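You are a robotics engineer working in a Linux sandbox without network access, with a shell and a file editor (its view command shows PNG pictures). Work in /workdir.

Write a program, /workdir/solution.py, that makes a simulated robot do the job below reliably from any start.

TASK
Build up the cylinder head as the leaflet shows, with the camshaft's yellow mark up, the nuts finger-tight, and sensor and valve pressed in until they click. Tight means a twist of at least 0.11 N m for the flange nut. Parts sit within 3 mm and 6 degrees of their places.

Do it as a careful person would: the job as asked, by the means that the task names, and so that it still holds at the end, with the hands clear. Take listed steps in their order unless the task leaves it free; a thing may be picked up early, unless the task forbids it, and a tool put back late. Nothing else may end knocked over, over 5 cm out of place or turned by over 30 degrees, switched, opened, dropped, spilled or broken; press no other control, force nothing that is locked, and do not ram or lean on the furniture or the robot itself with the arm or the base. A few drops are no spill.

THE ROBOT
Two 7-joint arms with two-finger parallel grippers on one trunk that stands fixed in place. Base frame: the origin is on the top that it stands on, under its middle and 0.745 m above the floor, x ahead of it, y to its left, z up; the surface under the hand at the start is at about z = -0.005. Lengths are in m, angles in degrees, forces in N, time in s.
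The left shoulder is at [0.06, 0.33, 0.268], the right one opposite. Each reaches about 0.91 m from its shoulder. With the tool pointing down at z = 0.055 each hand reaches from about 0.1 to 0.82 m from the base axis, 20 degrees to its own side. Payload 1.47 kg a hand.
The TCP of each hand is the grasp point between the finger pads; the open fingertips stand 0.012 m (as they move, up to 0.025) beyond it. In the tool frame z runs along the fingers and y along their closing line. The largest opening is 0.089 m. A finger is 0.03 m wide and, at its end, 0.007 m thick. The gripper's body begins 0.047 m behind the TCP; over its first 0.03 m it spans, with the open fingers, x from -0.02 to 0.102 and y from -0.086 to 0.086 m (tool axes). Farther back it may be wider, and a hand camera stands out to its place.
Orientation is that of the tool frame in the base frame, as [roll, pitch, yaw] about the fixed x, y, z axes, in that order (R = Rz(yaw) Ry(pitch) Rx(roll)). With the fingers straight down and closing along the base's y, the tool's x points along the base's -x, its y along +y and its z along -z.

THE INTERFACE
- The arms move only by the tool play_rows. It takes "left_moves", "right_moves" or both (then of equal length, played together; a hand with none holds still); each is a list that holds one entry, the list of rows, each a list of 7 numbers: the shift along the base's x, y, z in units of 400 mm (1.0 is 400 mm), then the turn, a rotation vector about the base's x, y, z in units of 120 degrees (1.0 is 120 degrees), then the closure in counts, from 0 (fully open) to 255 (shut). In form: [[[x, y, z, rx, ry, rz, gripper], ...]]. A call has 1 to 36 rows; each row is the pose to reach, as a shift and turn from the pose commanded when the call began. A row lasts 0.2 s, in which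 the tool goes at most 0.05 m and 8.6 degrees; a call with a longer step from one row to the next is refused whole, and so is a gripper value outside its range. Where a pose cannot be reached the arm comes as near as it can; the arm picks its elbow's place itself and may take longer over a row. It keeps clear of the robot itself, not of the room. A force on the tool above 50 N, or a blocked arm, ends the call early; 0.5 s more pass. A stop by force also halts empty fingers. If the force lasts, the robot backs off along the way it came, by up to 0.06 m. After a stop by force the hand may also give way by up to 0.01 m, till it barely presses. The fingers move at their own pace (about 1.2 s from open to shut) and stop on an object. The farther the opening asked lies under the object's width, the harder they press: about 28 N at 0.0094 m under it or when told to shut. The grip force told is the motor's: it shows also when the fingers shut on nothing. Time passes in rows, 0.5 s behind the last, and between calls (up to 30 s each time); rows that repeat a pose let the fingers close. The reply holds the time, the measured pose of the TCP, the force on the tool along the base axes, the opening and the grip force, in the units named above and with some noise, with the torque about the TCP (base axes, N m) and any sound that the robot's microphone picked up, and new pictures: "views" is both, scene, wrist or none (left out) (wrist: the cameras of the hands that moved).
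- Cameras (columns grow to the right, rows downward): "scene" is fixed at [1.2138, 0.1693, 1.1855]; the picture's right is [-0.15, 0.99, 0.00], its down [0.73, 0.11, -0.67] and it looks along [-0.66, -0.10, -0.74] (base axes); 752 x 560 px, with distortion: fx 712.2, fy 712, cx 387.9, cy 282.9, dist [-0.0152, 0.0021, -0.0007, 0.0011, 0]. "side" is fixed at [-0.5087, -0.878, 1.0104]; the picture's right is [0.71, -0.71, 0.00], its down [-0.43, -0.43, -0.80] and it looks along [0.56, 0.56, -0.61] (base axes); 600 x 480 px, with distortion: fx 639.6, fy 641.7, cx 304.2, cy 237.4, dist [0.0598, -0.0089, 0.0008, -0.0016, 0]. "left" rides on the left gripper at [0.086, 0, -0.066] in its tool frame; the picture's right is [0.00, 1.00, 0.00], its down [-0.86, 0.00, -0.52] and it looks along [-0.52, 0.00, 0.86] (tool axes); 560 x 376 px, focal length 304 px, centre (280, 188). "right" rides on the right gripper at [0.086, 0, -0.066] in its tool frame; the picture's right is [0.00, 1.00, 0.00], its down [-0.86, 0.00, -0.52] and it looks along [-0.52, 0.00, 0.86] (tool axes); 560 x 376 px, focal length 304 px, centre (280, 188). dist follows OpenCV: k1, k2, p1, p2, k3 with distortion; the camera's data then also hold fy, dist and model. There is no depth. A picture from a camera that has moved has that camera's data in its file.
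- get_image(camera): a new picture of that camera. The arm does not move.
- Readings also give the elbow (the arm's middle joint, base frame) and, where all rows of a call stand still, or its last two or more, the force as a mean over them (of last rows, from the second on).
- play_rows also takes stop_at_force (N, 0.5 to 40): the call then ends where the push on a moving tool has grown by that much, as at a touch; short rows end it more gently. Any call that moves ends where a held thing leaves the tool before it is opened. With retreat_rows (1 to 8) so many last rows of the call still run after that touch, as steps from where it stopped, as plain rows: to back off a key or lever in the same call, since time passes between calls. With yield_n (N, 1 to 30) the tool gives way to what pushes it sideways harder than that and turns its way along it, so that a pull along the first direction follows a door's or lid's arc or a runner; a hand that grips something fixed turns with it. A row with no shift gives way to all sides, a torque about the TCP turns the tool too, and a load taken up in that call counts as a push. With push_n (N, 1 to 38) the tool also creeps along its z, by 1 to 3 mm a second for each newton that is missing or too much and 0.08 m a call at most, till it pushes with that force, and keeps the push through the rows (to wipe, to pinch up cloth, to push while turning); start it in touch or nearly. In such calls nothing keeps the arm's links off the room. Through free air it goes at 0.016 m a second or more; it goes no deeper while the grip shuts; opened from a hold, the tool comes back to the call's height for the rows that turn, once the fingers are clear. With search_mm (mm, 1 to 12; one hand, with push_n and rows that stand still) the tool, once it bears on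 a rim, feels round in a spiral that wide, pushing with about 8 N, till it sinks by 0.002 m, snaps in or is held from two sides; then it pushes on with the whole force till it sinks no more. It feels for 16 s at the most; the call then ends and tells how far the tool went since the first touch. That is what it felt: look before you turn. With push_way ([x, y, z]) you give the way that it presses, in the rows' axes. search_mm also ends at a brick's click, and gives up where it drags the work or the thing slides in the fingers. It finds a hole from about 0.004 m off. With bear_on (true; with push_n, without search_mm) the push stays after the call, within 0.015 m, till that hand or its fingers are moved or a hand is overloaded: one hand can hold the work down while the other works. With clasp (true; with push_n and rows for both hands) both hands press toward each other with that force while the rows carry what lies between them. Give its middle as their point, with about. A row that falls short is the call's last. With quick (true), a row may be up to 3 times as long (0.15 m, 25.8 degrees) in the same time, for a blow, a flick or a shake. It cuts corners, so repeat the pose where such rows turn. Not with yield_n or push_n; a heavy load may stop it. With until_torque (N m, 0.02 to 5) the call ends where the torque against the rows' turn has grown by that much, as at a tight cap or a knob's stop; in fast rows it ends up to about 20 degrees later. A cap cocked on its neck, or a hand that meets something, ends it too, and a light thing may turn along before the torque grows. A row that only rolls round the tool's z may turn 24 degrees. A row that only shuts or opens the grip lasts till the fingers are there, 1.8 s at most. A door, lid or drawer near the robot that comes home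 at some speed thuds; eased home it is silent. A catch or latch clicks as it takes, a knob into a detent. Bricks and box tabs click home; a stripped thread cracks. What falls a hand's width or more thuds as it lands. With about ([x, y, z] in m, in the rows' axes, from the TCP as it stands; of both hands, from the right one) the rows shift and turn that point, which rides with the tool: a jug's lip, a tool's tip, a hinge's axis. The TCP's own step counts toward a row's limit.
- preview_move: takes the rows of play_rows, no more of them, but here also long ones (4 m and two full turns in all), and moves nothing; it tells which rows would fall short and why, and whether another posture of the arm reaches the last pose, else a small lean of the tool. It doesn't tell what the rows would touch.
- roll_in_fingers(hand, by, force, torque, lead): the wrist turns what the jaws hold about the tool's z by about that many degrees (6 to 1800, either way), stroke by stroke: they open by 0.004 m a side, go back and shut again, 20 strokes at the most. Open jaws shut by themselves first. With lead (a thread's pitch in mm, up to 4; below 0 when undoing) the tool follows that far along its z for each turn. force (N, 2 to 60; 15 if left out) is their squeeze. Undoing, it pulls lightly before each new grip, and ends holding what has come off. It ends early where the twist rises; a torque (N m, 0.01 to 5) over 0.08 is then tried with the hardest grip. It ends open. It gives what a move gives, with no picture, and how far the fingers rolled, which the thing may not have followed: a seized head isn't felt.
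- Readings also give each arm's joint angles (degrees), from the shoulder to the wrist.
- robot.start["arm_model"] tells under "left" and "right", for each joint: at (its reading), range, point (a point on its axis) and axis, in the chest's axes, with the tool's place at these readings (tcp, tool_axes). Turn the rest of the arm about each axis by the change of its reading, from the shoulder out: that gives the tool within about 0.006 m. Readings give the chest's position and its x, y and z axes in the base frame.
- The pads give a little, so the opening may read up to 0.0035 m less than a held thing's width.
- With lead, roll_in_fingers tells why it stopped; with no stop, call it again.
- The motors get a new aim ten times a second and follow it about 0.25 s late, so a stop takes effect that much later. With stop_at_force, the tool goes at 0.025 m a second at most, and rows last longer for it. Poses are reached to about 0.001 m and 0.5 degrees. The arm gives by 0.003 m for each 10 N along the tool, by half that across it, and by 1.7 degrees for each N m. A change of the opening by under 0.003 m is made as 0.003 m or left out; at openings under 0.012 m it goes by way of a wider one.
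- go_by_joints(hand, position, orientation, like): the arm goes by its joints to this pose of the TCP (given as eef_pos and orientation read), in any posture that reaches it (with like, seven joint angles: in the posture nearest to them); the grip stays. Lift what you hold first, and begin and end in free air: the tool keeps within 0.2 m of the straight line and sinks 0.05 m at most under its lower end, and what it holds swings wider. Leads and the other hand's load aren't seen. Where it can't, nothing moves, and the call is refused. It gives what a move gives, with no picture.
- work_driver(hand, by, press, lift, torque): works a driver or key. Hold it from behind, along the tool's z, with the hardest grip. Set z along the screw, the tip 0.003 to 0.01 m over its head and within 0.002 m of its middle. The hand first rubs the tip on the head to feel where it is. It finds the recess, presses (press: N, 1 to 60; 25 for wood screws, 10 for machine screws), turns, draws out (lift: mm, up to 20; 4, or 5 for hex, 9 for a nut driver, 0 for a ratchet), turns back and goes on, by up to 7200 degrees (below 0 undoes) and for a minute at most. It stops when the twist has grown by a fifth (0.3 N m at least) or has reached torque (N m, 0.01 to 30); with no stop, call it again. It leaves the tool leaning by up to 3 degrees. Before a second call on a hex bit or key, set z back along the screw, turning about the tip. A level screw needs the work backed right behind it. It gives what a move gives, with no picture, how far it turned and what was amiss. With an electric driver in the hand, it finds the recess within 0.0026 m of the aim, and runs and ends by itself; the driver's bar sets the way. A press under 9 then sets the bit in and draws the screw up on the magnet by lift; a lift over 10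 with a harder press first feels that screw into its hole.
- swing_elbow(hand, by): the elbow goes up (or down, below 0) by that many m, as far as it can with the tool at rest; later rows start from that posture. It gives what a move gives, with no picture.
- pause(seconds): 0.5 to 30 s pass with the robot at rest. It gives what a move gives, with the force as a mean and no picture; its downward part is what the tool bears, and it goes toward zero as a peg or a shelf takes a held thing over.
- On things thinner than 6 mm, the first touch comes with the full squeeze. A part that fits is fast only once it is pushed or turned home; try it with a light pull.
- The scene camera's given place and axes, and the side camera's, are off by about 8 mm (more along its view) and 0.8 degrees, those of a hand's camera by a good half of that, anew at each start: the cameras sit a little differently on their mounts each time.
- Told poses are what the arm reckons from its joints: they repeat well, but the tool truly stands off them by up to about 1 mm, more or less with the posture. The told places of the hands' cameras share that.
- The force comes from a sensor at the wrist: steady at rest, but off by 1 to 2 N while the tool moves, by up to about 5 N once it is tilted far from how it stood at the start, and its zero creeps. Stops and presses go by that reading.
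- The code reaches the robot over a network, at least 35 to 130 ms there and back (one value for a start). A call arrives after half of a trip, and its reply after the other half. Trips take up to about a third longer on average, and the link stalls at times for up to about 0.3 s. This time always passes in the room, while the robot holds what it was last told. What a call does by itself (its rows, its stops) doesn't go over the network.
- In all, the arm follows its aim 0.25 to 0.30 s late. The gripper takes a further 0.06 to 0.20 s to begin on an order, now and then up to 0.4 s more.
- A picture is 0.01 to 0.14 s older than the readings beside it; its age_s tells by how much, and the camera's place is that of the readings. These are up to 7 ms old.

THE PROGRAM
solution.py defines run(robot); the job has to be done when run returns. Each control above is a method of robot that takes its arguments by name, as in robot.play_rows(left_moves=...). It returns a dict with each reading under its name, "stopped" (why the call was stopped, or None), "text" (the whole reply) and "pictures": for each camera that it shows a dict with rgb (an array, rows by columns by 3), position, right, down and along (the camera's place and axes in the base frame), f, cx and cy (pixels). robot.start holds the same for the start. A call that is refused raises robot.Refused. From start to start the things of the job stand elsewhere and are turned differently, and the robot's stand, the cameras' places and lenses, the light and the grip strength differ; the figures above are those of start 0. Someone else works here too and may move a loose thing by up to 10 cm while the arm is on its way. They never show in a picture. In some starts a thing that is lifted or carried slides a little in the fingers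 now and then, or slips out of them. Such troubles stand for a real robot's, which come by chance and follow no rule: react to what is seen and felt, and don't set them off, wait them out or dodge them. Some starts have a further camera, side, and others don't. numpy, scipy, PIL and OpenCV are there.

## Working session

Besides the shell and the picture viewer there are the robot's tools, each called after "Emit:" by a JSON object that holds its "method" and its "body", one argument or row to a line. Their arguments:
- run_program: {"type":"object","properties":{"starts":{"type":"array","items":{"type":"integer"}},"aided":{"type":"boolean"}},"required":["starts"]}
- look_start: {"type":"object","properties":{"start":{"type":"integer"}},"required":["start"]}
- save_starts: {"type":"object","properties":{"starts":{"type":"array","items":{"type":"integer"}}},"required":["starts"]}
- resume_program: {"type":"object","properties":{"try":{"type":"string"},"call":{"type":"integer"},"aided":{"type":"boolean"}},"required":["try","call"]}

Start 0 reads:
time: 0.0
left_eef_pos: [0.3321, 0.3226, 0.3948]
left_orientation: [180.0, 0.0, 180.0]
left_ft_force: [0.0, 0.0, 0.0]
left_torque: [0.0, 0.0, 0.0]
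left_finger_gap: 0.0887
left_grip_force: 0.0
left_joint angles: [68.4, -53.5, -33.2, 120.0, -27.4, 106.6, -141.3]
left_elbow: [0.0101, 0.5349, 0.4781]
right_eef_pos: [0.3919, 0.0114, 0.3864]
right_orientation: [-179.9, 0.0, 179.9]
right_ft_force: [0.0, 0.0, 0.0]
right_torque: [0.0, 0.0, 0.0]
right_finger_gap: 0.0887
right_grip_force: 0.0
right_joint angles: [40.2, 0.9, 5.7, 89.9, -0.1, 89.3, -134.0]
right_elbow: [0.0999, -0.289, 0.5601]
chest position: [-0.0, 0.0001, 0.268]
chest axes: [[1.0, -0.0002, 0.0], [0.0002, 1.0, 0.0], [0.0, 0.0, 1.0]]
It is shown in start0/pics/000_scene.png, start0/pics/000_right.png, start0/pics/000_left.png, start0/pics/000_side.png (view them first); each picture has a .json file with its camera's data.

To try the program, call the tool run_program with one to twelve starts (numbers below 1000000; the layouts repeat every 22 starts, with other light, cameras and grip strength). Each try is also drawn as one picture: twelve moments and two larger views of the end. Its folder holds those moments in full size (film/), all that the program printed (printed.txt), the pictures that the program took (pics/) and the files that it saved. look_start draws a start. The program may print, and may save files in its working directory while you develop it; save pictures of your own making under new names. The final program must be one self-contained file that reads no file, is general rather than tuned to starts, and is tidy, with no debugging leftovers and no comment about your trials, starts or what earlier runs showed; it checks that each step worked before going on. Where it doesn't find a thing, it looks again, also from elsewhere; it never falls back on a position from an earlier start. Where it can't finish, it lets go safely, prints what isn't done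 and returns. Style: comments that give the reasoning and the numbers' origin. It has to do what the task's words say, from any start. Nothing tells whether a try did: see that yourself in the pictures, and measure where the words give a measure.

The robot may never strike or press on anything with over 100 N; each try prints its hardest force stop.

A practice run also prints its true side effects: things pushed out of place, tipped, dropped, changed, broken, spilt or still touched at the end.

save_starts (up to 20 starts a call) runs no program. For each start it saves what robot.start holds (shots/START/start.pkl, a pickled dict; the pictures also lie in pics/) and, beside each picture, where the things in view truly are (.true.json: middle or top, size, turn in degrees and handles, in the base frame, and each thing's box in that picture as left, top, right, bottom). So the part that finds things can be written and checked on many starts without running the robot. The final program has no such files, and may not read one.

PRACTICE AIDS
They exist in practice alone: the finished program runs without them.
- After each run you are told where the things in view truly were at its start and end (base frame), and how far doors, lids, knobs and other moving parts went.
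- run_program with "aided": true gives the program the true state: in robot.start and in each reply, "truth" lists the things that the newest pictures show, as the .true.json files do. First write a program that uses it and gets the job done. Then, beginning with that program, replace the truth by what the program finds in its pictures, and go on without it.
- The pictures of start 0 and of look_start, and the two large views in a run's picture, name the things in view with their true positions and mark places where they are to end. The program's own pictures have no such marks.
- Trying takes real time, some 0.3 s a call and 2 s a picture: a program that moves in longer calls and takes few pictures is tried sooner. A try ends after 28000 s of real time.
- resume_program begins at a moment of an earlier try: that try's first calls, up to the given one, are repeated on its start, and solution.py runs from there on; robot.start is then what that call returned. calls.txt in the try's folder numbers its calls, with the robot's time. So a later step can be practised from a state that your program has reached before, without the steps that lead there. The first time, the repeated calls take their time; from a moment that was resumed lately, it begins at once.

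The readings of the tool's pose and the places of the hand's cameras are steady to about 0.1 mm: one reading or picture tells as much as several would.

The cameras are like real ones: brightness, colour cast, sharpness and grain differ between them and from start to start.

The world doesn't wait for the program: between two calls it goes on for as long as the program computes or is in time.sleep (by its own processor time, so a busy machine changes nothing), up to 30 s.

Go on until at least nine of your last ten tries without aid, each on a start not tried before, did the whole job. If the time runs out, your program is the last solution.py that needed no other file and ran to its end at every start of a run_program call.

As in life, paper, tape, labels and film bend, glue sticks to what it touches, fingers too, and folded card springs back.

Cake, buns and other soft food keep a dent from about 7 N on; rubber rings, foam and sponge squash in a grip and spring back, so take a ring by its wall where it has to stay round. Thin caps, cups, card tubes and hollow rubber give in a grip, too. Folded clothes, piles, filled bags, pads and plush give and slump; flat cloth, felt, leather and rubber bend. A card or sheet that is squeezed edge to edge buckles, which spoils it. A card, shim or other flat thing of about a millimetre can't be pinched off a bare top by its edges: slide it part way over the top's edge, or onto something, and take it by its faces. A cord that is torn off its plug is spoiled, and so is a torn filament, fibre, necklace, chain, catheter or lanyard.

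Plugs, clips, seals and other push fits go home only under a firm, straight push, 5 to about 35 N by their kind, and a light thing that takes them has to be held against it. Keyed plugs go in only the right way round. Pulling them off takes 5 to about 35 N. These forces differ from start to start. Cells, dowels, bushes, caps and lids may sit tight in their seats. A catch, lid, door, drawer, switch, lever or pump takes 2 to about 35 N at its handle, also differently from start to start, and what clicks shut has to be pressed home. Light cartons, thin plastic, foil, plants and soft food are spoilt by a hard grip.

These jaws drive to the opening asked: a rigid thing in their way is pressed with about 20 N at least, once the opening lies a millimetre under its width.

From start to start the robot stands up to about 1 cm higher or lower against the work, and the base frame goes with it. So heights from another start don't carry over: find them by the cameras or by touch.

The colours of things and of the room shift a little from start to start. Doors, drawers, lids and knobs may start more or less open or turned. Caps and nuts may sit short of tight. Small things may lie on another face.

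```bash
cd /workdir; ls -laR . | head -60; cat start0/pics/*.json; nproc; free -g; python3 -V
```

```text
.:
total 16
drwxr-xr-x  4 agent agent 4096 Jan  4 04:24 .
drwxr-xr-x 22 root  root  4096 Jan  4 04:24 ..
drwxr-xr-x  2 agent agent 4096 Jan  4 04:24 pics
drwxr-xr-x  3 agent agent 4096 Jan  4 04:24 start0

./pics:
total 8
drwxr-xr-x 2 agent agent 4096 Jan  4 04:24 .
drwxr-xr-x 4 agent agent 4096 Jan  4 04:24 ..

./start0:
total 12
drwxr-xr-x 3 agent agent 4096 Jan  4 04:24 .
drwxr-xr-x 4 agent agent 4096 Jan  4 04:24 ..
drwxr-xr-x 2 agent agent 4096 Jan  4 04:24 pics

./start0/pics:
total 1708
drwxr-xr-x 2 agent agent   4096 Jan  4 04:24 .
drwxr-xr-x 3 agent agent   4096 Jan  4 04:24 ..
-rw-r--r-- 1 agent agent    195 Jan  1  1970 000_left.json
-rw-r--r-- 1 agent agent 354257 Jan  1  1970 000_left.png
-rw-r--r-- 1 agent agent    194 Jan  1  1970 000_right.json
-rw-r--r-- 1 agent agent 291954 Jan  1  1970 000_right.png
-rw-r--r-- 1 agent agent    277 Jan  1  1970 000_scene.json
-rw-r--r-- 1 agent agent 577376 Jan  1  1970 000_scene.png
-rw-r--r-- 1 agent agent    278 Jan  1  1970 000_side.json
-rw-r--r-- 1 agent agent 495579 Jan  1  1970 000_side.png
{"position": [0.2458, 0.3233, 0.4611], "right": [-0.0001, 1.0, 0.0011], "down": [0.8557, -0.0005, 0.5175], "along": [0.5175, 0.001, -0.8557], "f": 304.3, "cx": 280.0, "cy": 188.0, "age_s": 0.037}{"position": [0.3064, 0.0109, 0.453], "right": [0.0024, 1.0, 0.0004], "down": [0.8556, -0.0023, 0.5176], "along": [0.5176, -0.0008, -0.8557], "f": 304.3, "cx": 280.0, "cy": 188.0, "age_s": 0.02}{"position": [1.2138, 0.1693, 1.1855], "right": [-0.1517, 0.9884, 0.0], "down": [0.7339, 0.1126, -0.6699], "along": [-0.6621, -0.1016, -0.7425], "f": 712.2, "cx": 387.9, "cy": 282.9, "fy": 712.0, "dist": [-0.0152, 0.0021, -0.0007, 0.0011,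 0], "model": "radial", "age_s": 0.051}{"position": [-0.5087, -0.878, 1.0104], "right": [0.7071, -0.7071, 0.0], "down": [-0.4283, -0.4284, -0.7956], "along": [0.5626, 0.5626, -0.6058], "f": 639.6, "cx": 304.2, "cy": 237.4, "fy": 641.7, "dist": [0.0598, -0.0089, 0.0008, -0.0016, 0], "model": "radial", "age_s": 0.059}2
               total        used        free      shared  buff/cache   available
Mem:               3           0           3           0           0           3
Swap:              0           0           0
Python 3.13.15
```

View /workdir/start0/pics/000_scene.png

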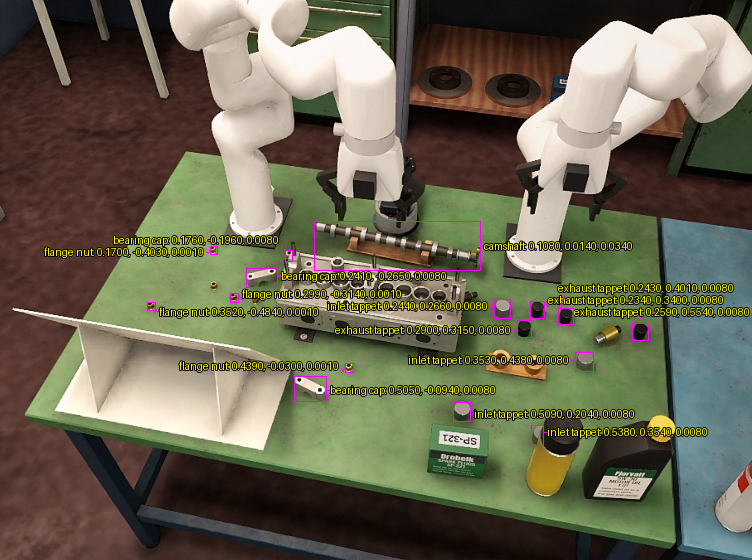

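View /workdir/start0/pics/000_right.png

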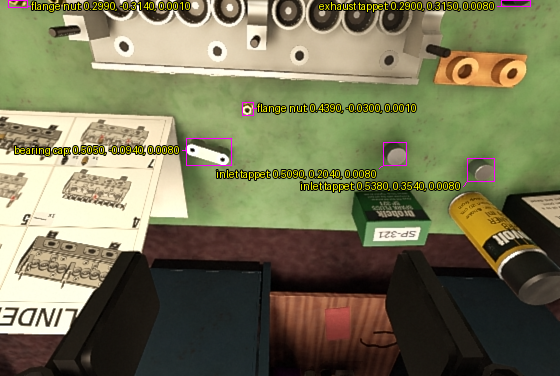

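View /workdir/start0/pics/000_left.png

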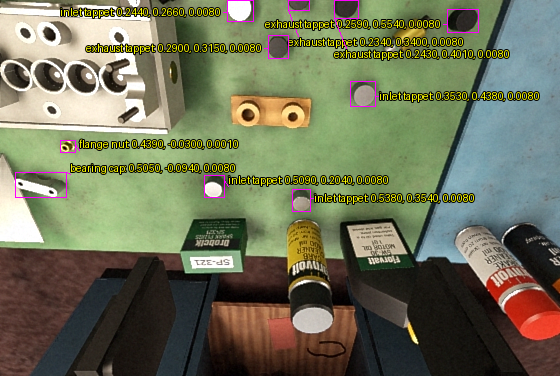

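View /workdir/start0/pics/000_side.png

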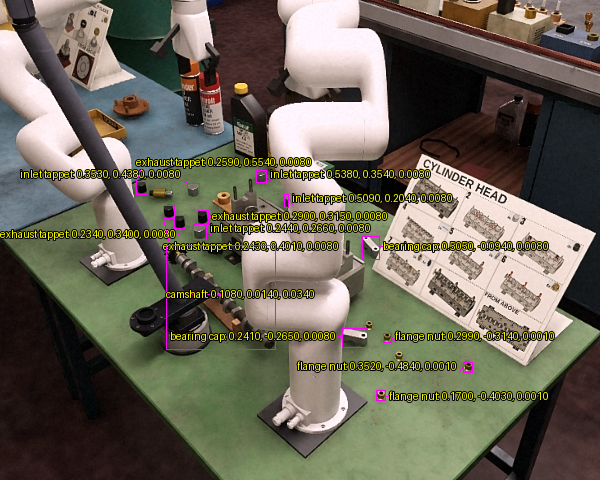

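Emit:
{"method": "save_starts", "body": {
  "starts": [0,1,2,3,4,5,6,7,8,9,10,11]
}}

```text
shots/0: start.pkl, pics/000_scene.true.json, pics/000_right.true.json, pics/000_left.true.json, pics/000_side.true.json
shots/1: start.pkl, pics/000_scene.true.json, pics/000_right.true.json, pics/000_left.true.json, pics/000_side.true.json
shots/2: start.pkl, pics/000_scene.true.json, pics/000_right.true.json, pics/000_left.true.json, pics/000_side.true.json
shots/3: start.pkl, pics/000_scene.true.json, pics/000_right.true.json, pics/000_left.true.json, pics/000_side.true.json
shots/4: start.pkl, pics/000_scene.true.json, pics/000_right.true.json, pics/000_left.true.json, pics/000_side.true.json
shots/5: start.pkl, pics/000_scene.true.json, pics/000_right.true.json, pics/000_left.true.json, pics/000_side.true.json
shots/6: start.pkl, pics/000_scene.true.json, pics/000_right.true.json, pics/000_left.true.json, pics/000_side.true.json
shots/7: start.pkl, pics/000_scene.true.json, pics/000_right.true.json, pics/000_left.true.json, pics/000_side.true.json
shots/8: start.pkl, pics/000_scene.true.json, pics/000_right.true.json, pics/000_left.true.json, pics/000_side.true.json
shots/9: start.pkl, pics/000_scene.true.json, pics/000_right.true.json, pics/000_left.true.json, pics/000_side.true.json
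shots/10: start.pkl, pics/000_scene.true.json, pics/000_right.true.json, pics/000_left.true.json, pics/000_side.true.json
shots/11: start.pkl, pics/000_scene.true.json, pics/000_right.true.json, pics/000_left.true.json, pics/000_side.true.json
```

```bash
cd /workdir; ls -R shots | head -40; cat shots/0/pics/*scene*.true.json 2>/dev/null | head -150
```

```text
shots:
0
1
10
11
2
3
4
5
6
7
8
9

shots/0:
pics
start.pkl

shots/0/pics:
000_left.json
000_left.png
000_left.true.json
000_right.json
000_right.png
000_right.true.json
000_scene.json
000_scene.png
000_scene.true.json
000_side.json
000_side.png
000_side.true.json

shots/1:
pics
start.pkl

shots/1/pics:
000_left.json
000_left.png
000_left.true.json
{"time_s": 0.0, "things": [{"name": "exhaust tappet", "centre": [0.234, 0.34, 0.008], "size": [0.026, 0.026, 0.026], "yaw": -69.0, "tilt": 0, "foot_top_z": [-0.005, 0.021], "box": [530, 301, 544, 318]}, {"name": "inlet tappet", "centre": [0.353, 0.438, 0.008], "size": [0.03, 0.03, 0.026], "yaw": -10.0, "tilt": 0, "foot_top_z": [-0.005, 0.021], "box": [575, 352, 593, 371]}, {"name": "inlet tappet", "centre": [0.509, 0.204, 0.008], "size": [0.03, 0.03, 0.026], "yaw": 87.0, "tilt": 0, "foot_top_z": [-0.005, 0.021], "box": [453, 402, 470, 421]}, {"name": "exhaust tappet", "centre": [0.29, 0.315, 0.008], "size": [0.026, 0.026, 0.026], "yaw": 175.0, "tilt": 0, "foot_top_z": [-0.005, 0.021], "box": [517, 320, 531, 337]}, {"name": "exhaust tappet", "centre": [0.259, 0.554, 0.008], "size": [0.026, 0.026, 0.026], "yaw": -17.0, "tilt": 0, "foot_top_z": [-0.005, 0.021], "box": [632, 323, 648, 340]}, {"name": "inlet tappet", "centre": [0.538, 0.354, 0.008], "size": [0.03, 0.03, 0.026], "yaw": 62.0, "tilt": 0, "foot_top_z": [-0.005, 0.021], "box": [531, 425, 543, 445]}, {"name": "inlet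 tappet", "centre": [0.244, 0.266, 0.008], "size": [0.03, 0.03, 0.026], "yaw": 120.0, "tilt": 0, "foot_top_z": [-0.005, 0.021], "box": [494, 299, 510, 318]}, {"name": "exhaust tappet", "centre": [0.243, 0.401, 0.008], "size": [0.026, 0.026, 0.026], "yaw": -116.0, "tilt": 0, "foot_top_z": [-0.005, 0.021], "box": [558, 308, 573, 324]}, {"name": "camshaft", "centre": [0.108, 0.014, 0.034], "size": [0.383, 0.053, 0.054], "yaw": -96.0, "tilt": 0, "foot_top_z": [0.007, 0.061], "box": [314, 221, 480, 270]}, {"name": "bearing cap", "centre": [0.505, -0.094, 0.008], "size": [0.018, 0.066, 0.026], "yaw": 160.0, "tilt": 0, "foot_top_z": [-0.005, 0.021], "box": [294, 376, 326, 401]}, {"name": "bearing cap", "centre": [0.176, -0.196, 0.008], "size": [0.018, 0.066, 0.026], "yaw": 164.0, "tilt": 0, "foot_top_z": [-0.005, 0.021], "box": [285, 250, 292, 261]}, {"name": "bearing cap", "centre": [0.241, -0.265, 0.008], "size": [0.018, 0.066, 0.026], "yaw": -153.0, "tilt": 0, "foot_top_z": [-0.005, 0.021], "box": [246, 268, 277, 287]}, {"name": "flange nut", "centre": [0.439, -0.03, 0.001], "size": [0.017, 0.017, 0.012], "yaw": -34.0, "tilt": 0, "foot_top_z": [-0.005, 0.007], "box": [345, 363, 353, 372]}, {"name": "flange nut", "centre": [0.352, -0.484, 0.001], "size": [0.017, 0.017, 0.012], "yaw": -48.0, "tilt": 0, "foot_top_z": [-0.005, 0.007], "box": [147, 302, 155, 310]}, {"name": "flange nut", "centre": [0.17, -0.403, 0.001], "size": [0.017, 0.017, 0.012], "yaw": 45.0, "tilt": 0, "foot_top_z": [-0.005, 0.007], "box": [210, 246, 217, 254]}, {"name": "flange nut", "centre": [0.299, -0.314, 0.001], "size": [0.017, 0.017, 0.012], "yaw": -20.0, "tilt": 0, "foot_top_z": [-0.005, 0.007], "box": [230, 293, 238, 302]}]}
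```

```bash
cd /workdir; cat > /tmp/s.py <<'E'
import json,glob,pickle
for s in range(12):
    seen={}
    for f in glob.glob(f'shots/{s}/pics/*.true.json'):
        d=json.load(open(f))
        for t in d['things']:
            seen[(t['name'],tuple(t['centre']))]=t
        if s==0: print(f,[k for k in d if k!='things'])
    print('--',s)
    if s<3:
      for k in sorted(seen): 
        t=seen[k]; print({a:b for a,b in t.items() if a!='box'})
    else:
      from collections import Counter
      print(Counter(k[0] for k in seen))
d=pickle.load(open('shots/0/start.pkl','rb'))
for k,v in d.items():
    if k!='pictures': print(k,v)
print({k:[a for a in v] for k,v in d['pictures'].items()})
E
python3 /tmp/s.py; pip list 2>/dev/null
```

```text
shots/0/pics/000_side.true.json ['time_s']
shots/0/pics/000_scene.true.json ['time_s']
shots/0/pics/000_right.true.json ['time_s']
shots/0/pics/000_left.true.json ['time_s']
-- 0
{'name': 'bearing cap', 'centre': [0.176, -0.196, 0.008], 'size': [0.018, 0.066, 0.026], 'yaw': 164.0, 'tilt': 0, 'foot_top_z': [-0.005, 0.021]}
{'name': 'bearing cap', 'centre': [0.241, -0.265, 0.008], 'size': [0.018, 0.066, 0.026], 'yaw': -153.0, 'tilt': 0, 'foot_top_z': [-0.005, 0.021]}
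{'name': 'bearing cap', 'centre': [0.505, -0.094, 0.008], 'size': [0.018, 0.066, 0.026], 'yaw': 160.0, 'tilt': 0, 'foot_top_z': [-0.005, 0.021]}
{'name': 'camshaft', 'centre': [0.108, 0.014, 0.034], 'size': [0.383, 0.053, 0.054], 'yaw': -96.0, 'tilt': 0, 'foot_top_z': [0.007, 0.061]}
{'name': 'exhaust tappet', 'centre': [0.234, 0.34, 0.008], 'size': [0.026, 0.026, 0.026], 'yaw': -69.0, 'tilt': 0, 'foot_top_z': [-0.005, 0.021]}
{'name': 'exhaust tappet', 'centre': [0.243, 0.401, 0.008], 'size': [0.026, 0.026, 0.026], 'yaw': -116.0, 'tilt': 0, 'foot_top_z': [-0.005, 0.021]}
{'name': 'exhaust tappet', 'centre': [0.259, 0.554, 0.008], 'size': [0.026, 0.026, 0.026], 'yaw': -17.0, 'tilt': 0, 'foot_top_z': [-0.005, 0.021]}
{'name': 'exhaust tappet', 'centre': [0.29, 0.315, 0.008], 'size': [0.026, 0.026, 0.026], 'yaw': 175.0, 'tilt': 0, 'foot_top_z': [-0.005, 0.021]}
{'name': 'flange nut', 'centre': [0.17, -0.403, 0.001], 'size': [0.017, 0.017, 0.012], 'yaw': 45.0, 'tilt': 0, 'foot_top_z': [-0.005, 0.007]}
{'name': 'flange nut', 'centre': [0.299, -0.314, 0.001], 'size': [0.017, 0.017, 0.012], 'yaw': -20.0, 'tilt': 0, 'foot_top_z': [-0.005, 0.007]}
{'name': 'flange nut', 'centre': [0.352, -0.484, 0.001], 'size': [0.017, 0.017, 0.012], 'yaw': -48.0, 'tilt': 0, 'foot_top_z': [-0.005, 0.007]}
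{'name': 'flange nut', 'centre': [0.439, -0.03, 0.001], 'size': [0.017, 0.017, 0.012], 'yaw': -34.0, 'tilt': 0, 'foot_top_z': [-0.005, 0.007]}
{'name': 'inlet tappet', 'centre': [0.244, 0.266, 0.008], 'size': [0.03, 0.03, 0.026], 'yaw': 120.0, 'tilt': 0, 'foot_top_z': [-0.005, 0.021]}
{'name': 'inlet tappet', 'centre': [0.353, 0.438, 0.008], 'size': [0.03, 0.03, 0.026], 'yaw': -10.0, 'tilt': 0, 'foot_top_z': [-0.005, 0.021]}
{'name': 'inlet tappet', 'centre': [0.509, 0.204, 0.008], 'size': [0.03, 0.03, 0.026], 'yaw': 87.0, 'tilt': 0, 'foot_top_z': [-0.005, 0.021]}
{'name': 'inlet tappet', 'centre': [0.538, 0.354, 0.008], 'size': [0.03, 0.03, 0.026], 'yaw': 62.0, 'tilt': 0, 'foot_top_z': [-0.005, 0.021]}
-- 1
{'name': 'bearing cap', 'centre': [0.156, -0.225, 0.005], 'size': [0.018, 0.066, 0.026], 'yaw': -153.0, 'tilt': 0, 'foot_top_z': [-0.008, 0.018]}
{'name': 'bearing cap', 'centre': [0.24, -0.167, 0.005], 'size': [0.018, 0.066, 0.026], 'yaw': -109.0, 'tilt': 0, 'foot_top_z': [-0.008, 0.018]}
{'name': 'bearing cap', 'centre': [0.379, -0.223, 0.005], 'size': [0.018, 0.066, 0.026], 'yaw': -160.0, 'tilt': 0, 'foot_top_z': [-0.008, 0.018]}
{'name': 'camshaft', 'centre': [0.14, 0.092, 0.012], 'size': [0.383, 0.053, 0.054], 'yaw': -94.0, 'tilt': 4, 'foot_top_z': [-0.023, 0.048]}
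{'name': 'exhaust tappet', 'centre': [0.393, 0.501, 0.005], 'size': [0.026, 0.026, 0.026], 'yaw': 104.0, 'tilt': 0, 'foot_top_z': [-0.008, 0.018]}
{'name': 'exhaust tappet', 'centre': [0.401, 0.553, 0.005], 'size': [0.026, 0.026, 0.026], 'yaw': -21.0, 'tilt': 0, 'foot_top_z': [-0.008, 0.018]}
{'name': 'exhaust tappet', 'centre': [0.526, -0.007, 0.005], 'size': [0.026, 0.026, 0.026], 'yaw': -27.0, 'tilt': 0, 'foot_top_z': [-0.008, 0.018]}
{'name': 'exhaust tappet', 'centre': [0.585, 0.325, 0.005], 'size': [0.026, 0.026, 0.026], 'yaw': 105.0, 'tilt': 0, 'foot_top_z': [-0.008, 0.018]}
{'name': 'flange nut', 'centre': [0.023, -0.231, -0.002], 'size': [0.017, 0.017, 0.012], 'yaw': 62.0, 'tilt': 0, 'foot_top_z': [-0.008, 0.004]}
{'name': 'flange nut', 'centre': [0.26, 0.104, -0.002], 'size': [0.017, 0.017, 0.012], 'yaw': -41.0, 'tilt': 0, 'foot_top_z': [-0.008, 0.004]}
{'name': 'flange nut', 'centre': [0.263, -0.382, -0.002], 'size': [0.017, 0.017, 0.012], 'yaw': -67.0, 'tilt': 0, 'foot_top_z': [-0.008, 0.004]}
{'name': 'flange nut', 'centre': [0.398, -0.32, -0.002], 'size': [0.017, 0.017, 0.012], 'yaw': 157.0, 'tilt': 0, 'foot_top_z': [-0.008, 0.004]}
{'name': 'inlet tappet', 'centre': [0.271, 0.369, 0.005], 'size': [0.03, 0.03, 0.026], 'yaw': -42.0, 'tilt': 0, 'foot_top_z': [-0.008, 0.018]}
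{'name': 'inlet tappet', 'centre': [0.356, 0.615, 0.005], 'size': [0.03, 0.03, 0.026], 'yaw': 144.0, 'tilt': 0, 'foot_top_z': [-0.008, 0.018]}
{'name': 'inlet tappet', 'centre': [0.388, 0.398, 0.005], 'size': [0.03, 0.03, 0.026], 'yaw': -88.0, 'tilt': 0, 'foot_top_z': [-0.008, 0.018]}
{'name': 'inlet tappet', 'centre': [0.637, 0.174, 0.005], 'size': [0.03, 0.03, 0.026], 'yaw': 163.0, 'tilt': 0, 'foot_top_z': [-0.008, 0.018]}
-- 2
{'name': 'bearing cap', 'centre': [0.366, -0.122, 0.005], 'size': [0.018, 0.066, 0.026], 'yaw': -63.0, 'tilt': 0, 'foot_top_z': [-0.008, 0.018]}
{'name': 'bearing cap', 'centre': [0.396, -0.235, 0.005], 'size': [0.018, 0.066, 0.026], 'yaw': 101.0, 'tilt': 0, 'foot_top_z': [-0.008, 0.018]}
{'name': 'bearing cap', 'centre': [0.424, -0.341, 0.005], 'size': [0.018, 0.066, 0.026], 'yaw': -107.0, 'tilt': 0, 'foot_top_z': [-0.008, 0.018]}
{'name': 'camshaft', 'centre': [0.136, -0.015, 0.013], 'size': [0.383, 0.053, 0.054], 'yaw': 79.0, 'tilt': 4, 'foot_top_z': [-0.023, 0.048]}
{'name': 'exhaust tappet', 'centre': [0.287, 0.274, 0.005], 'size': [0.026, 0.026, 0.026], 'yaw': -43.0, 'tilt': 0, 'foot_top_z': [-0.008, 0.018]}
{'name': 'exhaust tappet', 'centre': [0.316, 0.093, 0.005], 'size': [0.026, 0.026, 0.026], 'yaw': 89.0, 'tilt': 0, 'foot_top_z': [-0.008, 0.018]}
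{'name': 'exhaust tappet', 'centre': [0.34, 0.585, 0.005], 'size': [0.026, 0.026, 0.026], 'yaw': 145.0, 'tilt': 0, 'foot_top_z': [-0.008, 0.018]}
{'name': 'exhaust tappet', 'centre': [0.542, 0.48, 0.005], 'size': [0.026, 0.026, 0.026], 'yaw': 169.0, 'tilt': 0, 'foot_top_z': [-0.008, 0.018]}
{'name': 'flange nut', 'centre': [0.179, -0.047, -0.002], 'size': [0.017, 0.017, 0.012], 'yaw': -70.0, 'tilt': 0, 'foot_top_z': [-0.008, 0.004]}
{'name': 'flange nut', 'centre': [0.229, -0.028, -0.002], 'size': [0.017, 0.017, 0.012], 'yaw': 108.0, 'tilt': 0, 'foot_top_z': [-0.008, 0.004]}
{'name': 'flange nut', 'centre': [0.261, -0.275, -0.002], 'size': [0.017, 0.017, 0.012], 'yaw': -96.0, 'tilt': 0, 'foot_top_z': [-0.008, 0.004]}
{'name': 'flange nut', 'centre': [0.563, -0.02, -0.002], 'size': [0.017, 0.017, 0.012], 'yaw': 127.0, 'tilt': 0, 'foot_top_z': [-0.008, 0.004]}
{'name': 'inlet tappet', 'centre': [0.102, 0.505, 0.005], 'size': [0.03, 0.03, 0.026], 'yaw': -49.0, 'tilt': 0, 'foot_top_z': [-0.008, 0.018]}
{'name': 'inlet tappet', 'centre': [0.311, 0.344, 0.005], 'size': [0.03, 0.03, 0.026], 'yaw': -153.0, 'tilt': 0, 'foot_top_z': [-0.008, 0.018]}
{'name': 'inlet tappet', 'centre': [0.417, 0.49, 0.005], 'size': [0.03, 0.03, 0.026], 'yaw': -31.0, 'tilt': 0, 'foot_top_z': [-0.008, 0.018]}
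{'name': 'inlet tappet', 'centre': [0.543, 0.318, 0.005], 'size': [0.03, 0.03, 0.026], 'yaw': 33.0, 'tilt': 0, 'foot_top_z': [-0.008, 0.018]}
-- 3
Counter({'exhaust tappet': 4, 'inlet tappet': 4, 'flange nut': 4, 'bearing cap': 3, 'camshaft': 1})
-- 4
Counter({'exhaust tappet': 4, 'inlet tappet': 4, 'flange nut': 4, 'bearing cap': 3, 'camshaft': 1})
-- 5
Counter({'exhaust tappet': 4, 'inlet tappet': 4, 'flange nut': 4, 'bearing cap': 3, 'camshaft': 1})
-- 6
Counter({'exhaust tappet': 4, 'inlet tappet': 4, 'flange nut': 4, 'bearing cap': 3, 'camshaft': 1})
-- 7
Counter({'exhaust tappet': 4, 'inlet tappet': 4, 'flange nut': 4, 'bearing cap': 3, 'camshaft': 1})
-- 8
Counter({'exhaust tappet': 4, 'inlet tappet': 4, 'flange nut': 4, 'bearing cap': 3, 'camshaft': 1})
-- 9
Counter({'exhaust tappet': 4, 'inlet tappet': 4, 'flange nut': 4, 'bearing cap': 3, 'camshaft': 1})
-- 10
Counter({'exhaust tappet': 4, 'inlet tappet': 4, 'flange nut': 4, 'bearing cap': 3, 'camshaft': 1})
-- 11
Counter({'exhaust tappet': 4, 'inlet tappet': 4, 'flange nut': 4, 'bearing cap': 3, 'camshaft': 1})
stopped None
text time: 0.0
left_eef_pos: [0.3321, 0.3226, 0.3948]
left_orientation: [180.0, 0.0, 180.0]
left_ft_force: [0.0, 0.0, 0.0]
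left_torque: [0.0, 0.0, 0.0]
left_finger_gap: 0.0887
left_grip_force: 0.0
left_joint angles: [68.4, -53.5, -33.2, 120.0, -27.4, 106.6, -141.3]
left_elbow: [0.0101, 0.5349, 0.4781]
right_eef_pos: [0.3919, 0.0114, 0.3864]
right_orientation: [-179.9, 0.0, 179.9]
right_ft_force: [0.0, 0.0, 0.0]
right_torque: [0.0, 0.0, 0.0]
right_finger_gap: 0.0887
right_grip_force: 0.0
right_joint angles: [40.2, 0.9, 5.7, 89.9, -0.1, 89.3, -134.0]
right_elbow: [0.0999, -0.289, 0.5601]
chest position: [-0.0, 0.0001, 0.268]
chest axes: [[1.0, -0.0002, 0.0], [0.0002, 1.0, 0.0], [0.0, 0.0, 1.0]]
time 0.0
left_eef_pos [0.3321, 0.3226, 0.3948]
left_orientation [180.0, 0.0, 180.0]
left_ft_force [0.0, 0.0, 0.0]
left_torque [0.0, 0.0, 0.0]
left_finger_gap 0.0887
left_grip_force 0.0
left_joint angles [68.4, -53.5, -33.2, 120.0, -27.4, 106.6, -141.3]
left_elbow [0.0101, 0.5349, 0.4781]
right_eef_pos [0.3919, 0.0114, 0.3864]
right_orientation [-179.9, 0.0, 179.9]
right_ft_force [0.0, 0.0, 0.0]
right_torque [0.0, 0.0, 0.0]
right_finger_gap 0.0887
right_grip_force 0.0
right_joint angles [40.2, 0.9, 5.7, 89.9, -0.1, 89.3, -134.0]
right_elbow [0.0999, -0.289, 0.5601]
chest position [-0.0, 0.0001, 0.268]
chest axes [[1.0, -0.0002, 0.0], [0.0002, 1.0, 0.0], [0.0, 0.0, 1.0]]
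arm_model {'left': {'at': [68.4, -53.52, -33.21, 119.98, -27.36, 106.58, -141.27], 'range': [[-175.0, 175.0], [-116.0, 118.0], [-175.0, 175.0], [-3.0, 181.0], [-175.0, 175.0], [-95.0, 178.0], [-175.0, 175.0]], 'point': [[0.06, 0.33, 0.0], [0.06, 0.33, 0.0], [-0.0267, 0.549, 0.1742], [0.0096, 0.5354, 0.2095], [0.2726, 0.3701, 0.3734], [0.2726, 0.3701, 0.3734], [0.332, 0.3226, 0.2764]], 'axis': [[0.0, 0.0, -1.0], [0.9298, 0.3682, 0.0], [0.296, -0.7476, -0.5945], [0.658, 0.6108, -0.4404], [-0.7477, 0.5994, -0.2857], [0.6255, 0.7802, 0.0], [-0.0002, 0.0002, 1.0]], 'slides': [False, False, False, False, False, False, False], 'tcp': [0.332, 0.3225, 0.1266], 'tool_axes': [[-1.0, -0.0002, -0.0002], [-0.0002, 1.0, -0.0002], [0.0002, -0.0002, -1.0]]}, 'right': {'at': [40.2, 0.87, 5.7, 89.86, -0.14, 89.29, -133.98], 'range': [[-175.0, 175.0], [-116.0, 118.0], [-175.0, 175.0], [-3.0, 181.0], [-175.0, 175.0], [-95.0, 178.0], [-175.0, 175.0]], 'point': [[0.06, -0.33, 0.0], [0.06, -0.33, 0.0], [0.0634, -0.3271, 0.293], [0.0999, -0.2894, 0.2922], [0.339, -0.0428, 0.3654], [0.339, -0.0428, 0.3654], [0.3919, 0.0117, 0.2683]], 'axis': [[0.0, 0.0, 1.0], [-0.6455, 0.7638, 0.0], [0.0116, 0.0098, 0.9999], [-0.7182, 0.6959, 0.0015], [0.6958, 0.7181, -0.0127], [-0.7182, 0.6958, -0.001], [0.0005, -0.0009, -1.0]], 'slides': [False, False, False, False, False, False, False], 'tcp': [0.392, 0.0115, 0.1185], 'tool_axes': [[-1.0, 0.0021, -0.0005], [0.0021, 1.0, -0.0009], [0.0005, -0.0009, -1.0]]}}
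{'scene': ['position', 'right', 'down', 'along', 'f', 'cx', 'cy', 'fy', 'dist', 'model', 'age_s', 'rgb'], 'right': ['position', 'right', 'down', 'along', 'f', 'cx', 'cy', 'age_s', 'rgb'], 'left': ['position', 'right', 'down', 'along', 'f', 'cx', 'cy', 'age_s', 'rgb'], 'side': ['position', 'right', 'down', 'along', 'f', 'cx', 'cy', 'fy', 'dist', 'model', 'age_s', 'rgb']}
```

```bash
cd /workdir; mkdir -p v; cat > /tmp/m.py <<'E'
import cv2,numpy as np
for cam in ['scene','side']:
  for g in range(2):
    ims=[cv2.imread(f'shots/{s}/pics/000_{cam}.png') for s in range(g*6,g*6+6)]
    ims=[cv2.resize(i,(752,560)) for i in ims]
    cv2.imwrite(f'v/m_{cam}{g}.jpg',np.vstack([np.hstack(ims[:2]),np.hstack(ims[2:4]),np.hstack(ims[4:6])]))
E
python3 /tmp/m.py
```

```text
(no output)
```

View /workdir/v/m_scene0.jpg

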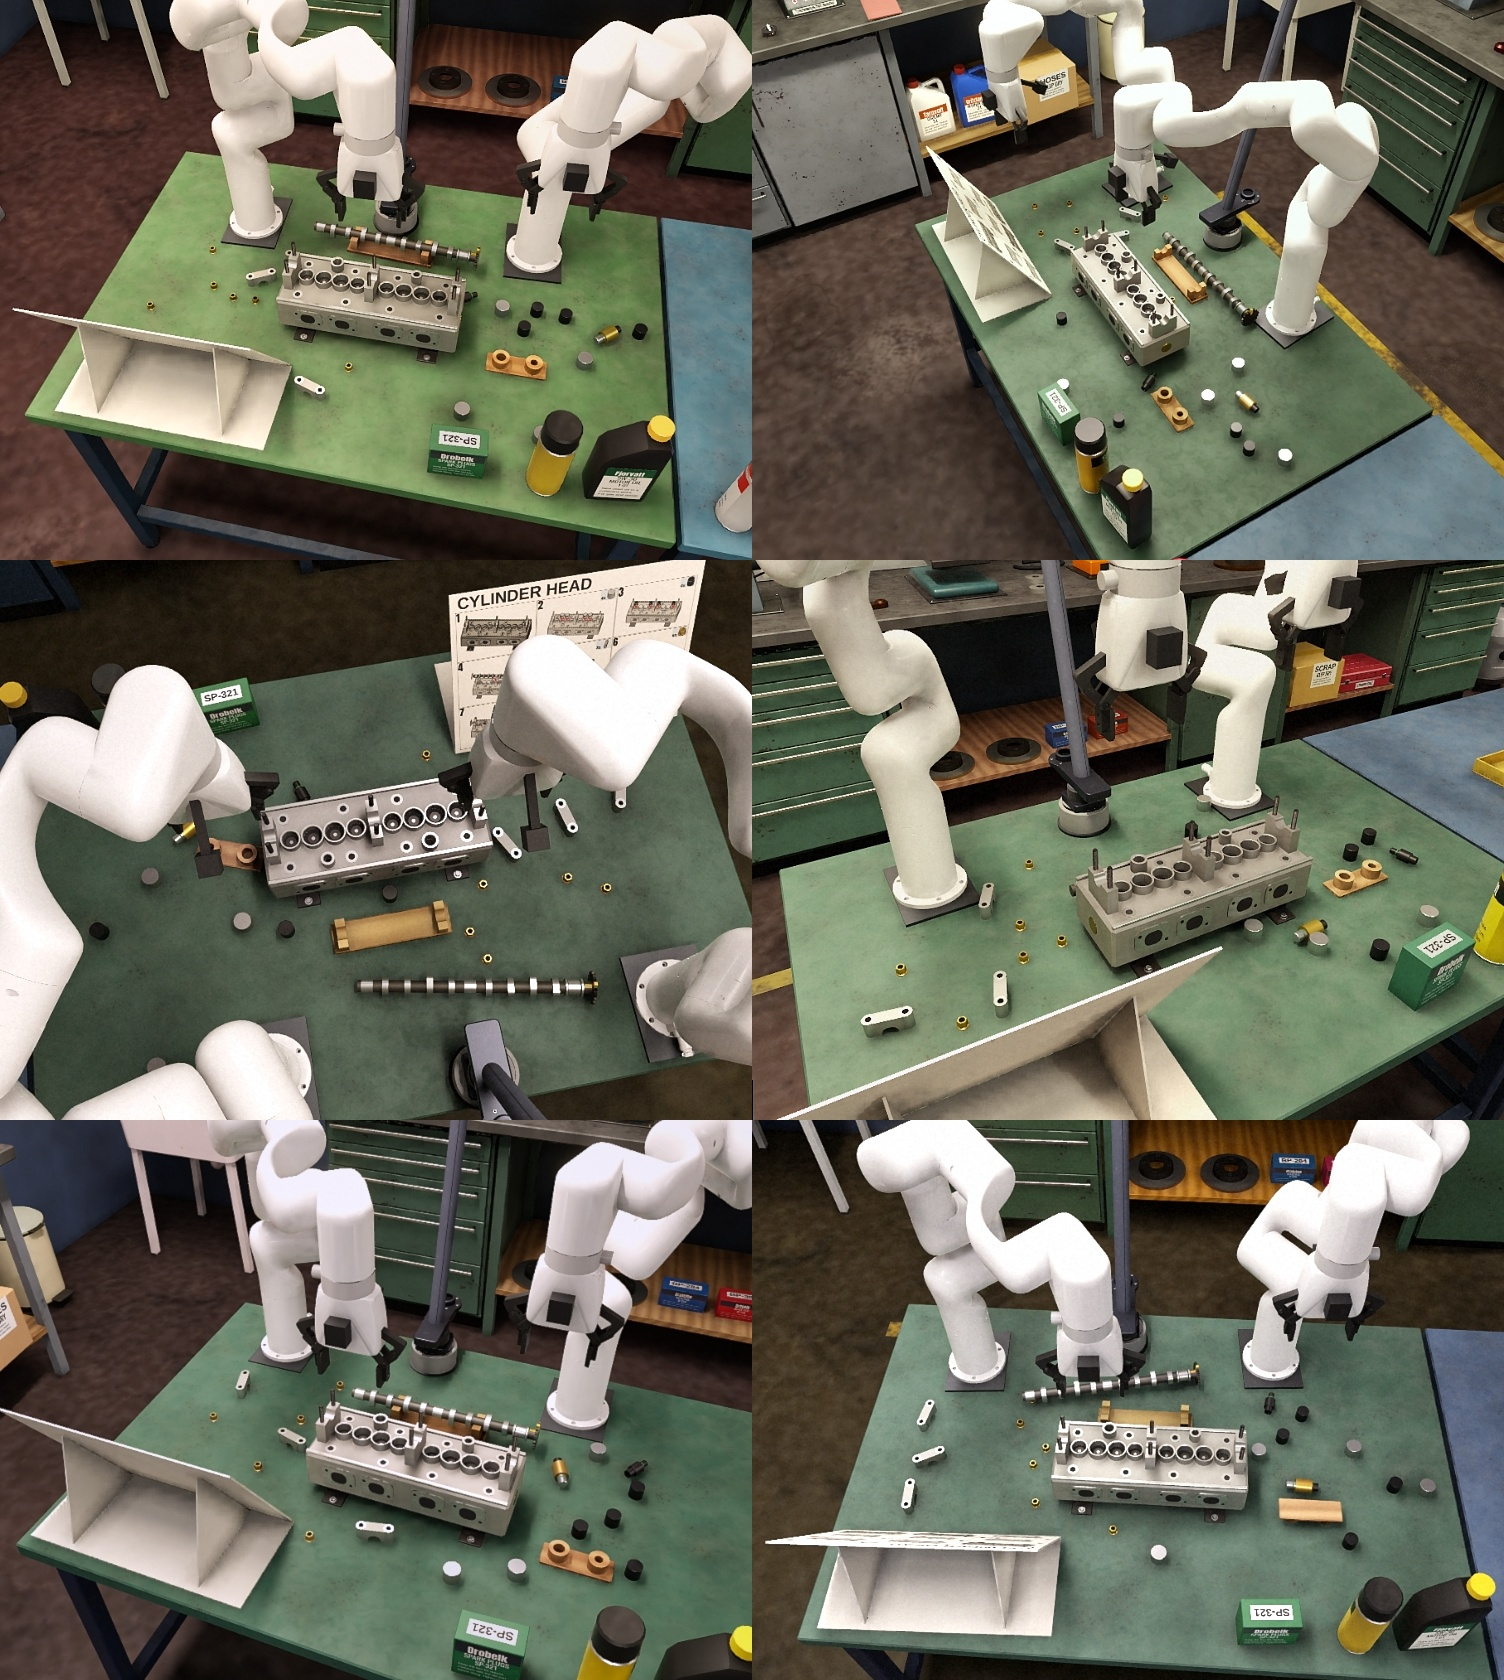

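View /workdir/v/m_scene1.jpg

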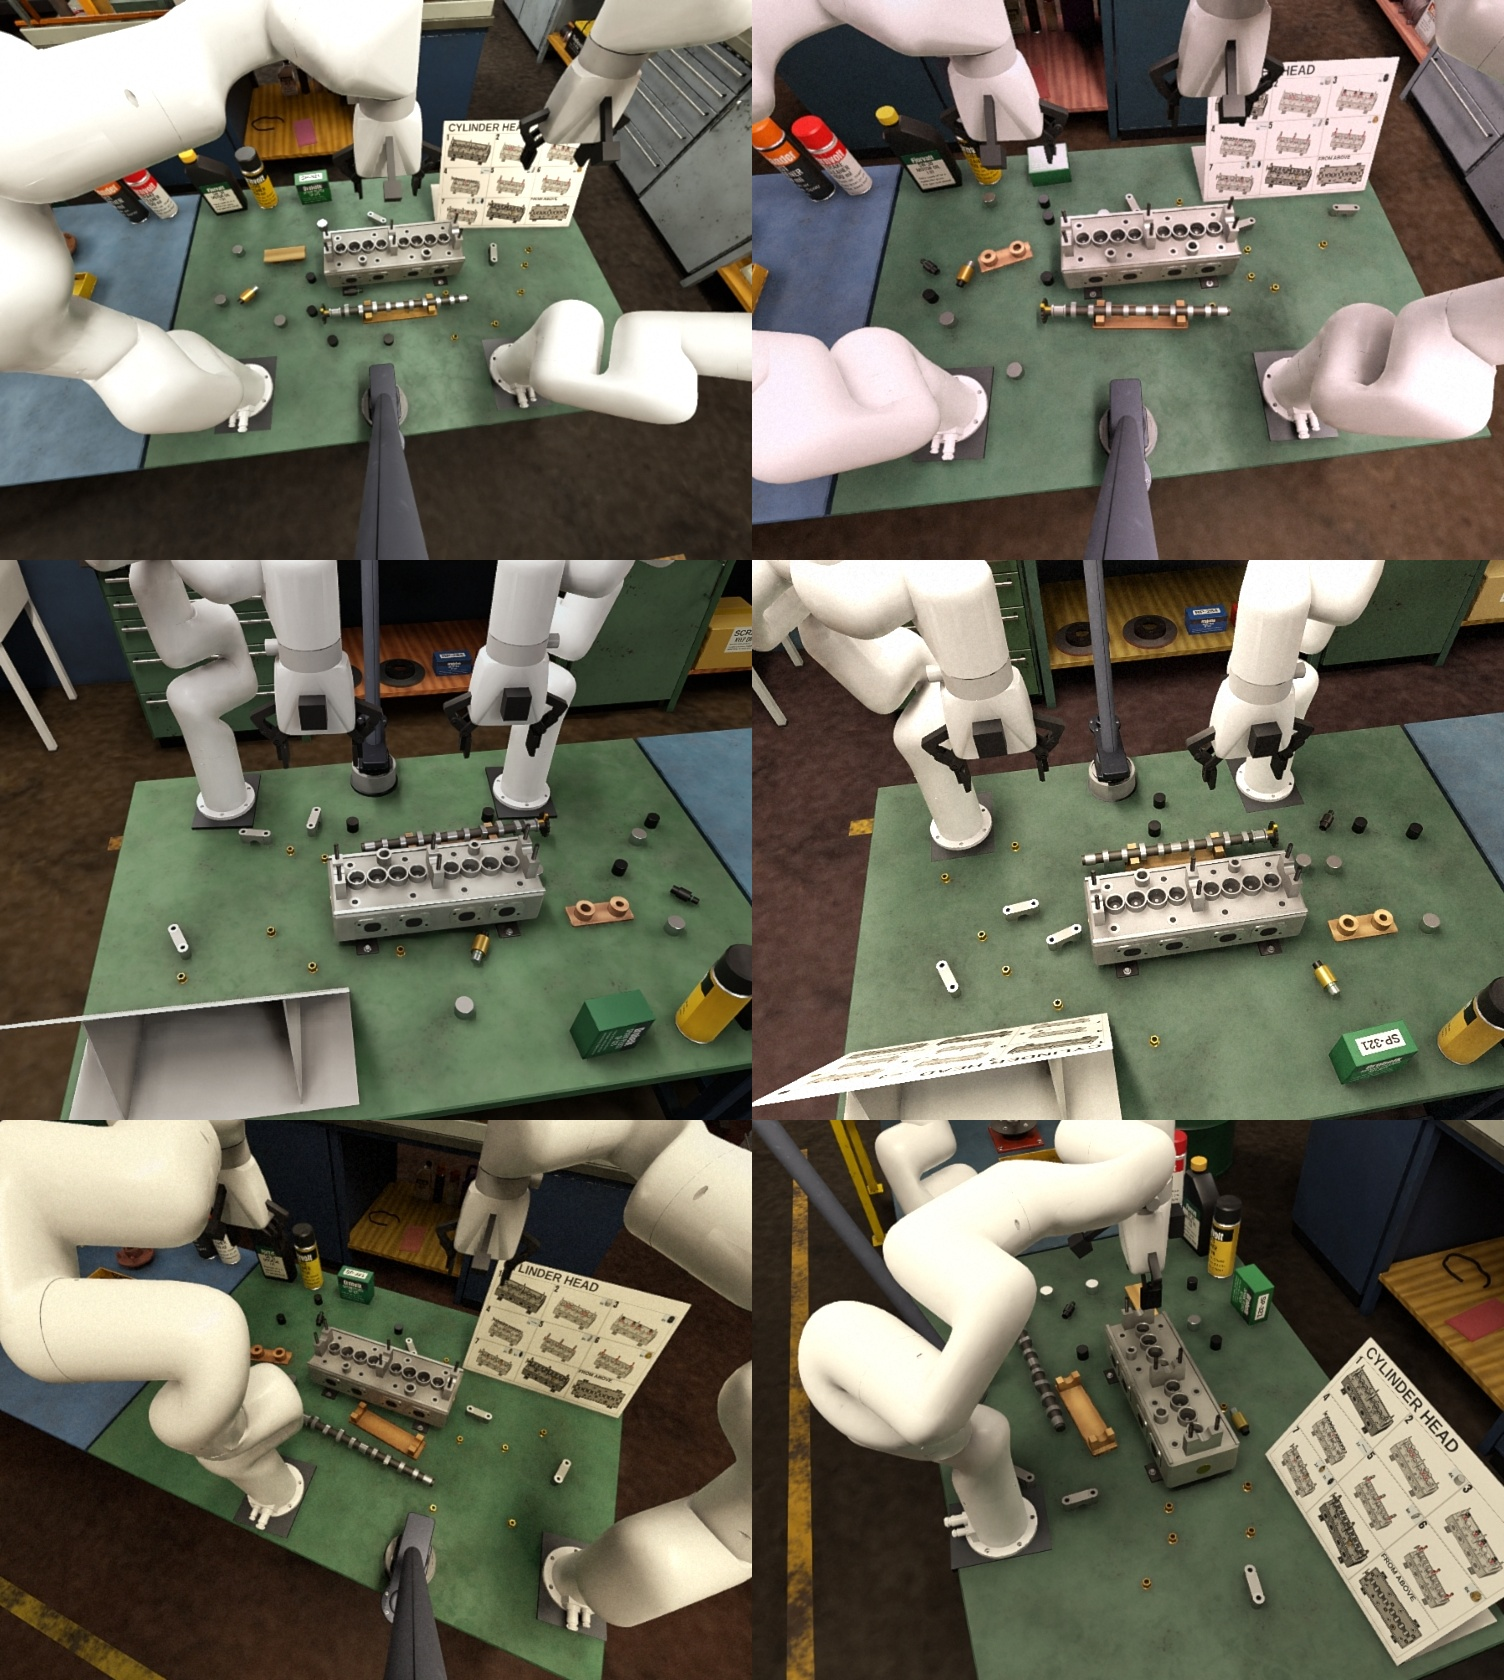

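Emit:
{"method": "save_starts", "body": {
  "starts": [12,13,14,15,16,17,18,19,20,21]
}}

```text
shots/12: start.pkl, pics/000_scene.true.json, pics/000_right.true.json, pics/000_left.true.json, pics/000_side.true.json
shots/13: start.pkl, pics/000_scene.true.json, pics/000_right.true.json, pics/000_left.true.json, pics/000_side.true.json
shots/14: start.pkl, pics/000_scene.true.json, pics/000_right.true.json, pics/000_left.true.json, pics/000_side.true.json
shots/15: start.pkl, pics/000_scene.true.json, pics/000_right.true.json, pics/000_left.true.json, pics/000_side.true.json
shots/16: start.pkl, pics/000_scene.true.json, pics/000_right.true.json, pics/000_left.true.json, pics/000_side.true.json
shots/17: start.pkl, pics/000_scene.true.json, pics/000_right.true.json, pics/000_left.true.json, pics/000_side.true.json
shots/18: start.pkl, pics/000_scene.true.json, pics/000_right.true.json, pics/000_left.true.json, pics/000_side.true.json
shots/19: start.pkl, pics/000_scene.true.json, pics/000_right.true.json, pics/000_left.true.json, pics/000_side.true.json
shots/20: start.pkl, pics/000_scene.true.json, pics/000_right.true.json, pics/000_left.true.json, pics/000_side.true.json
shots/21: start.pkl, pics/000_scene.true.json, pics/000_right.true.json, pics/000_left.true.json, pics/000_side.true.json
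```

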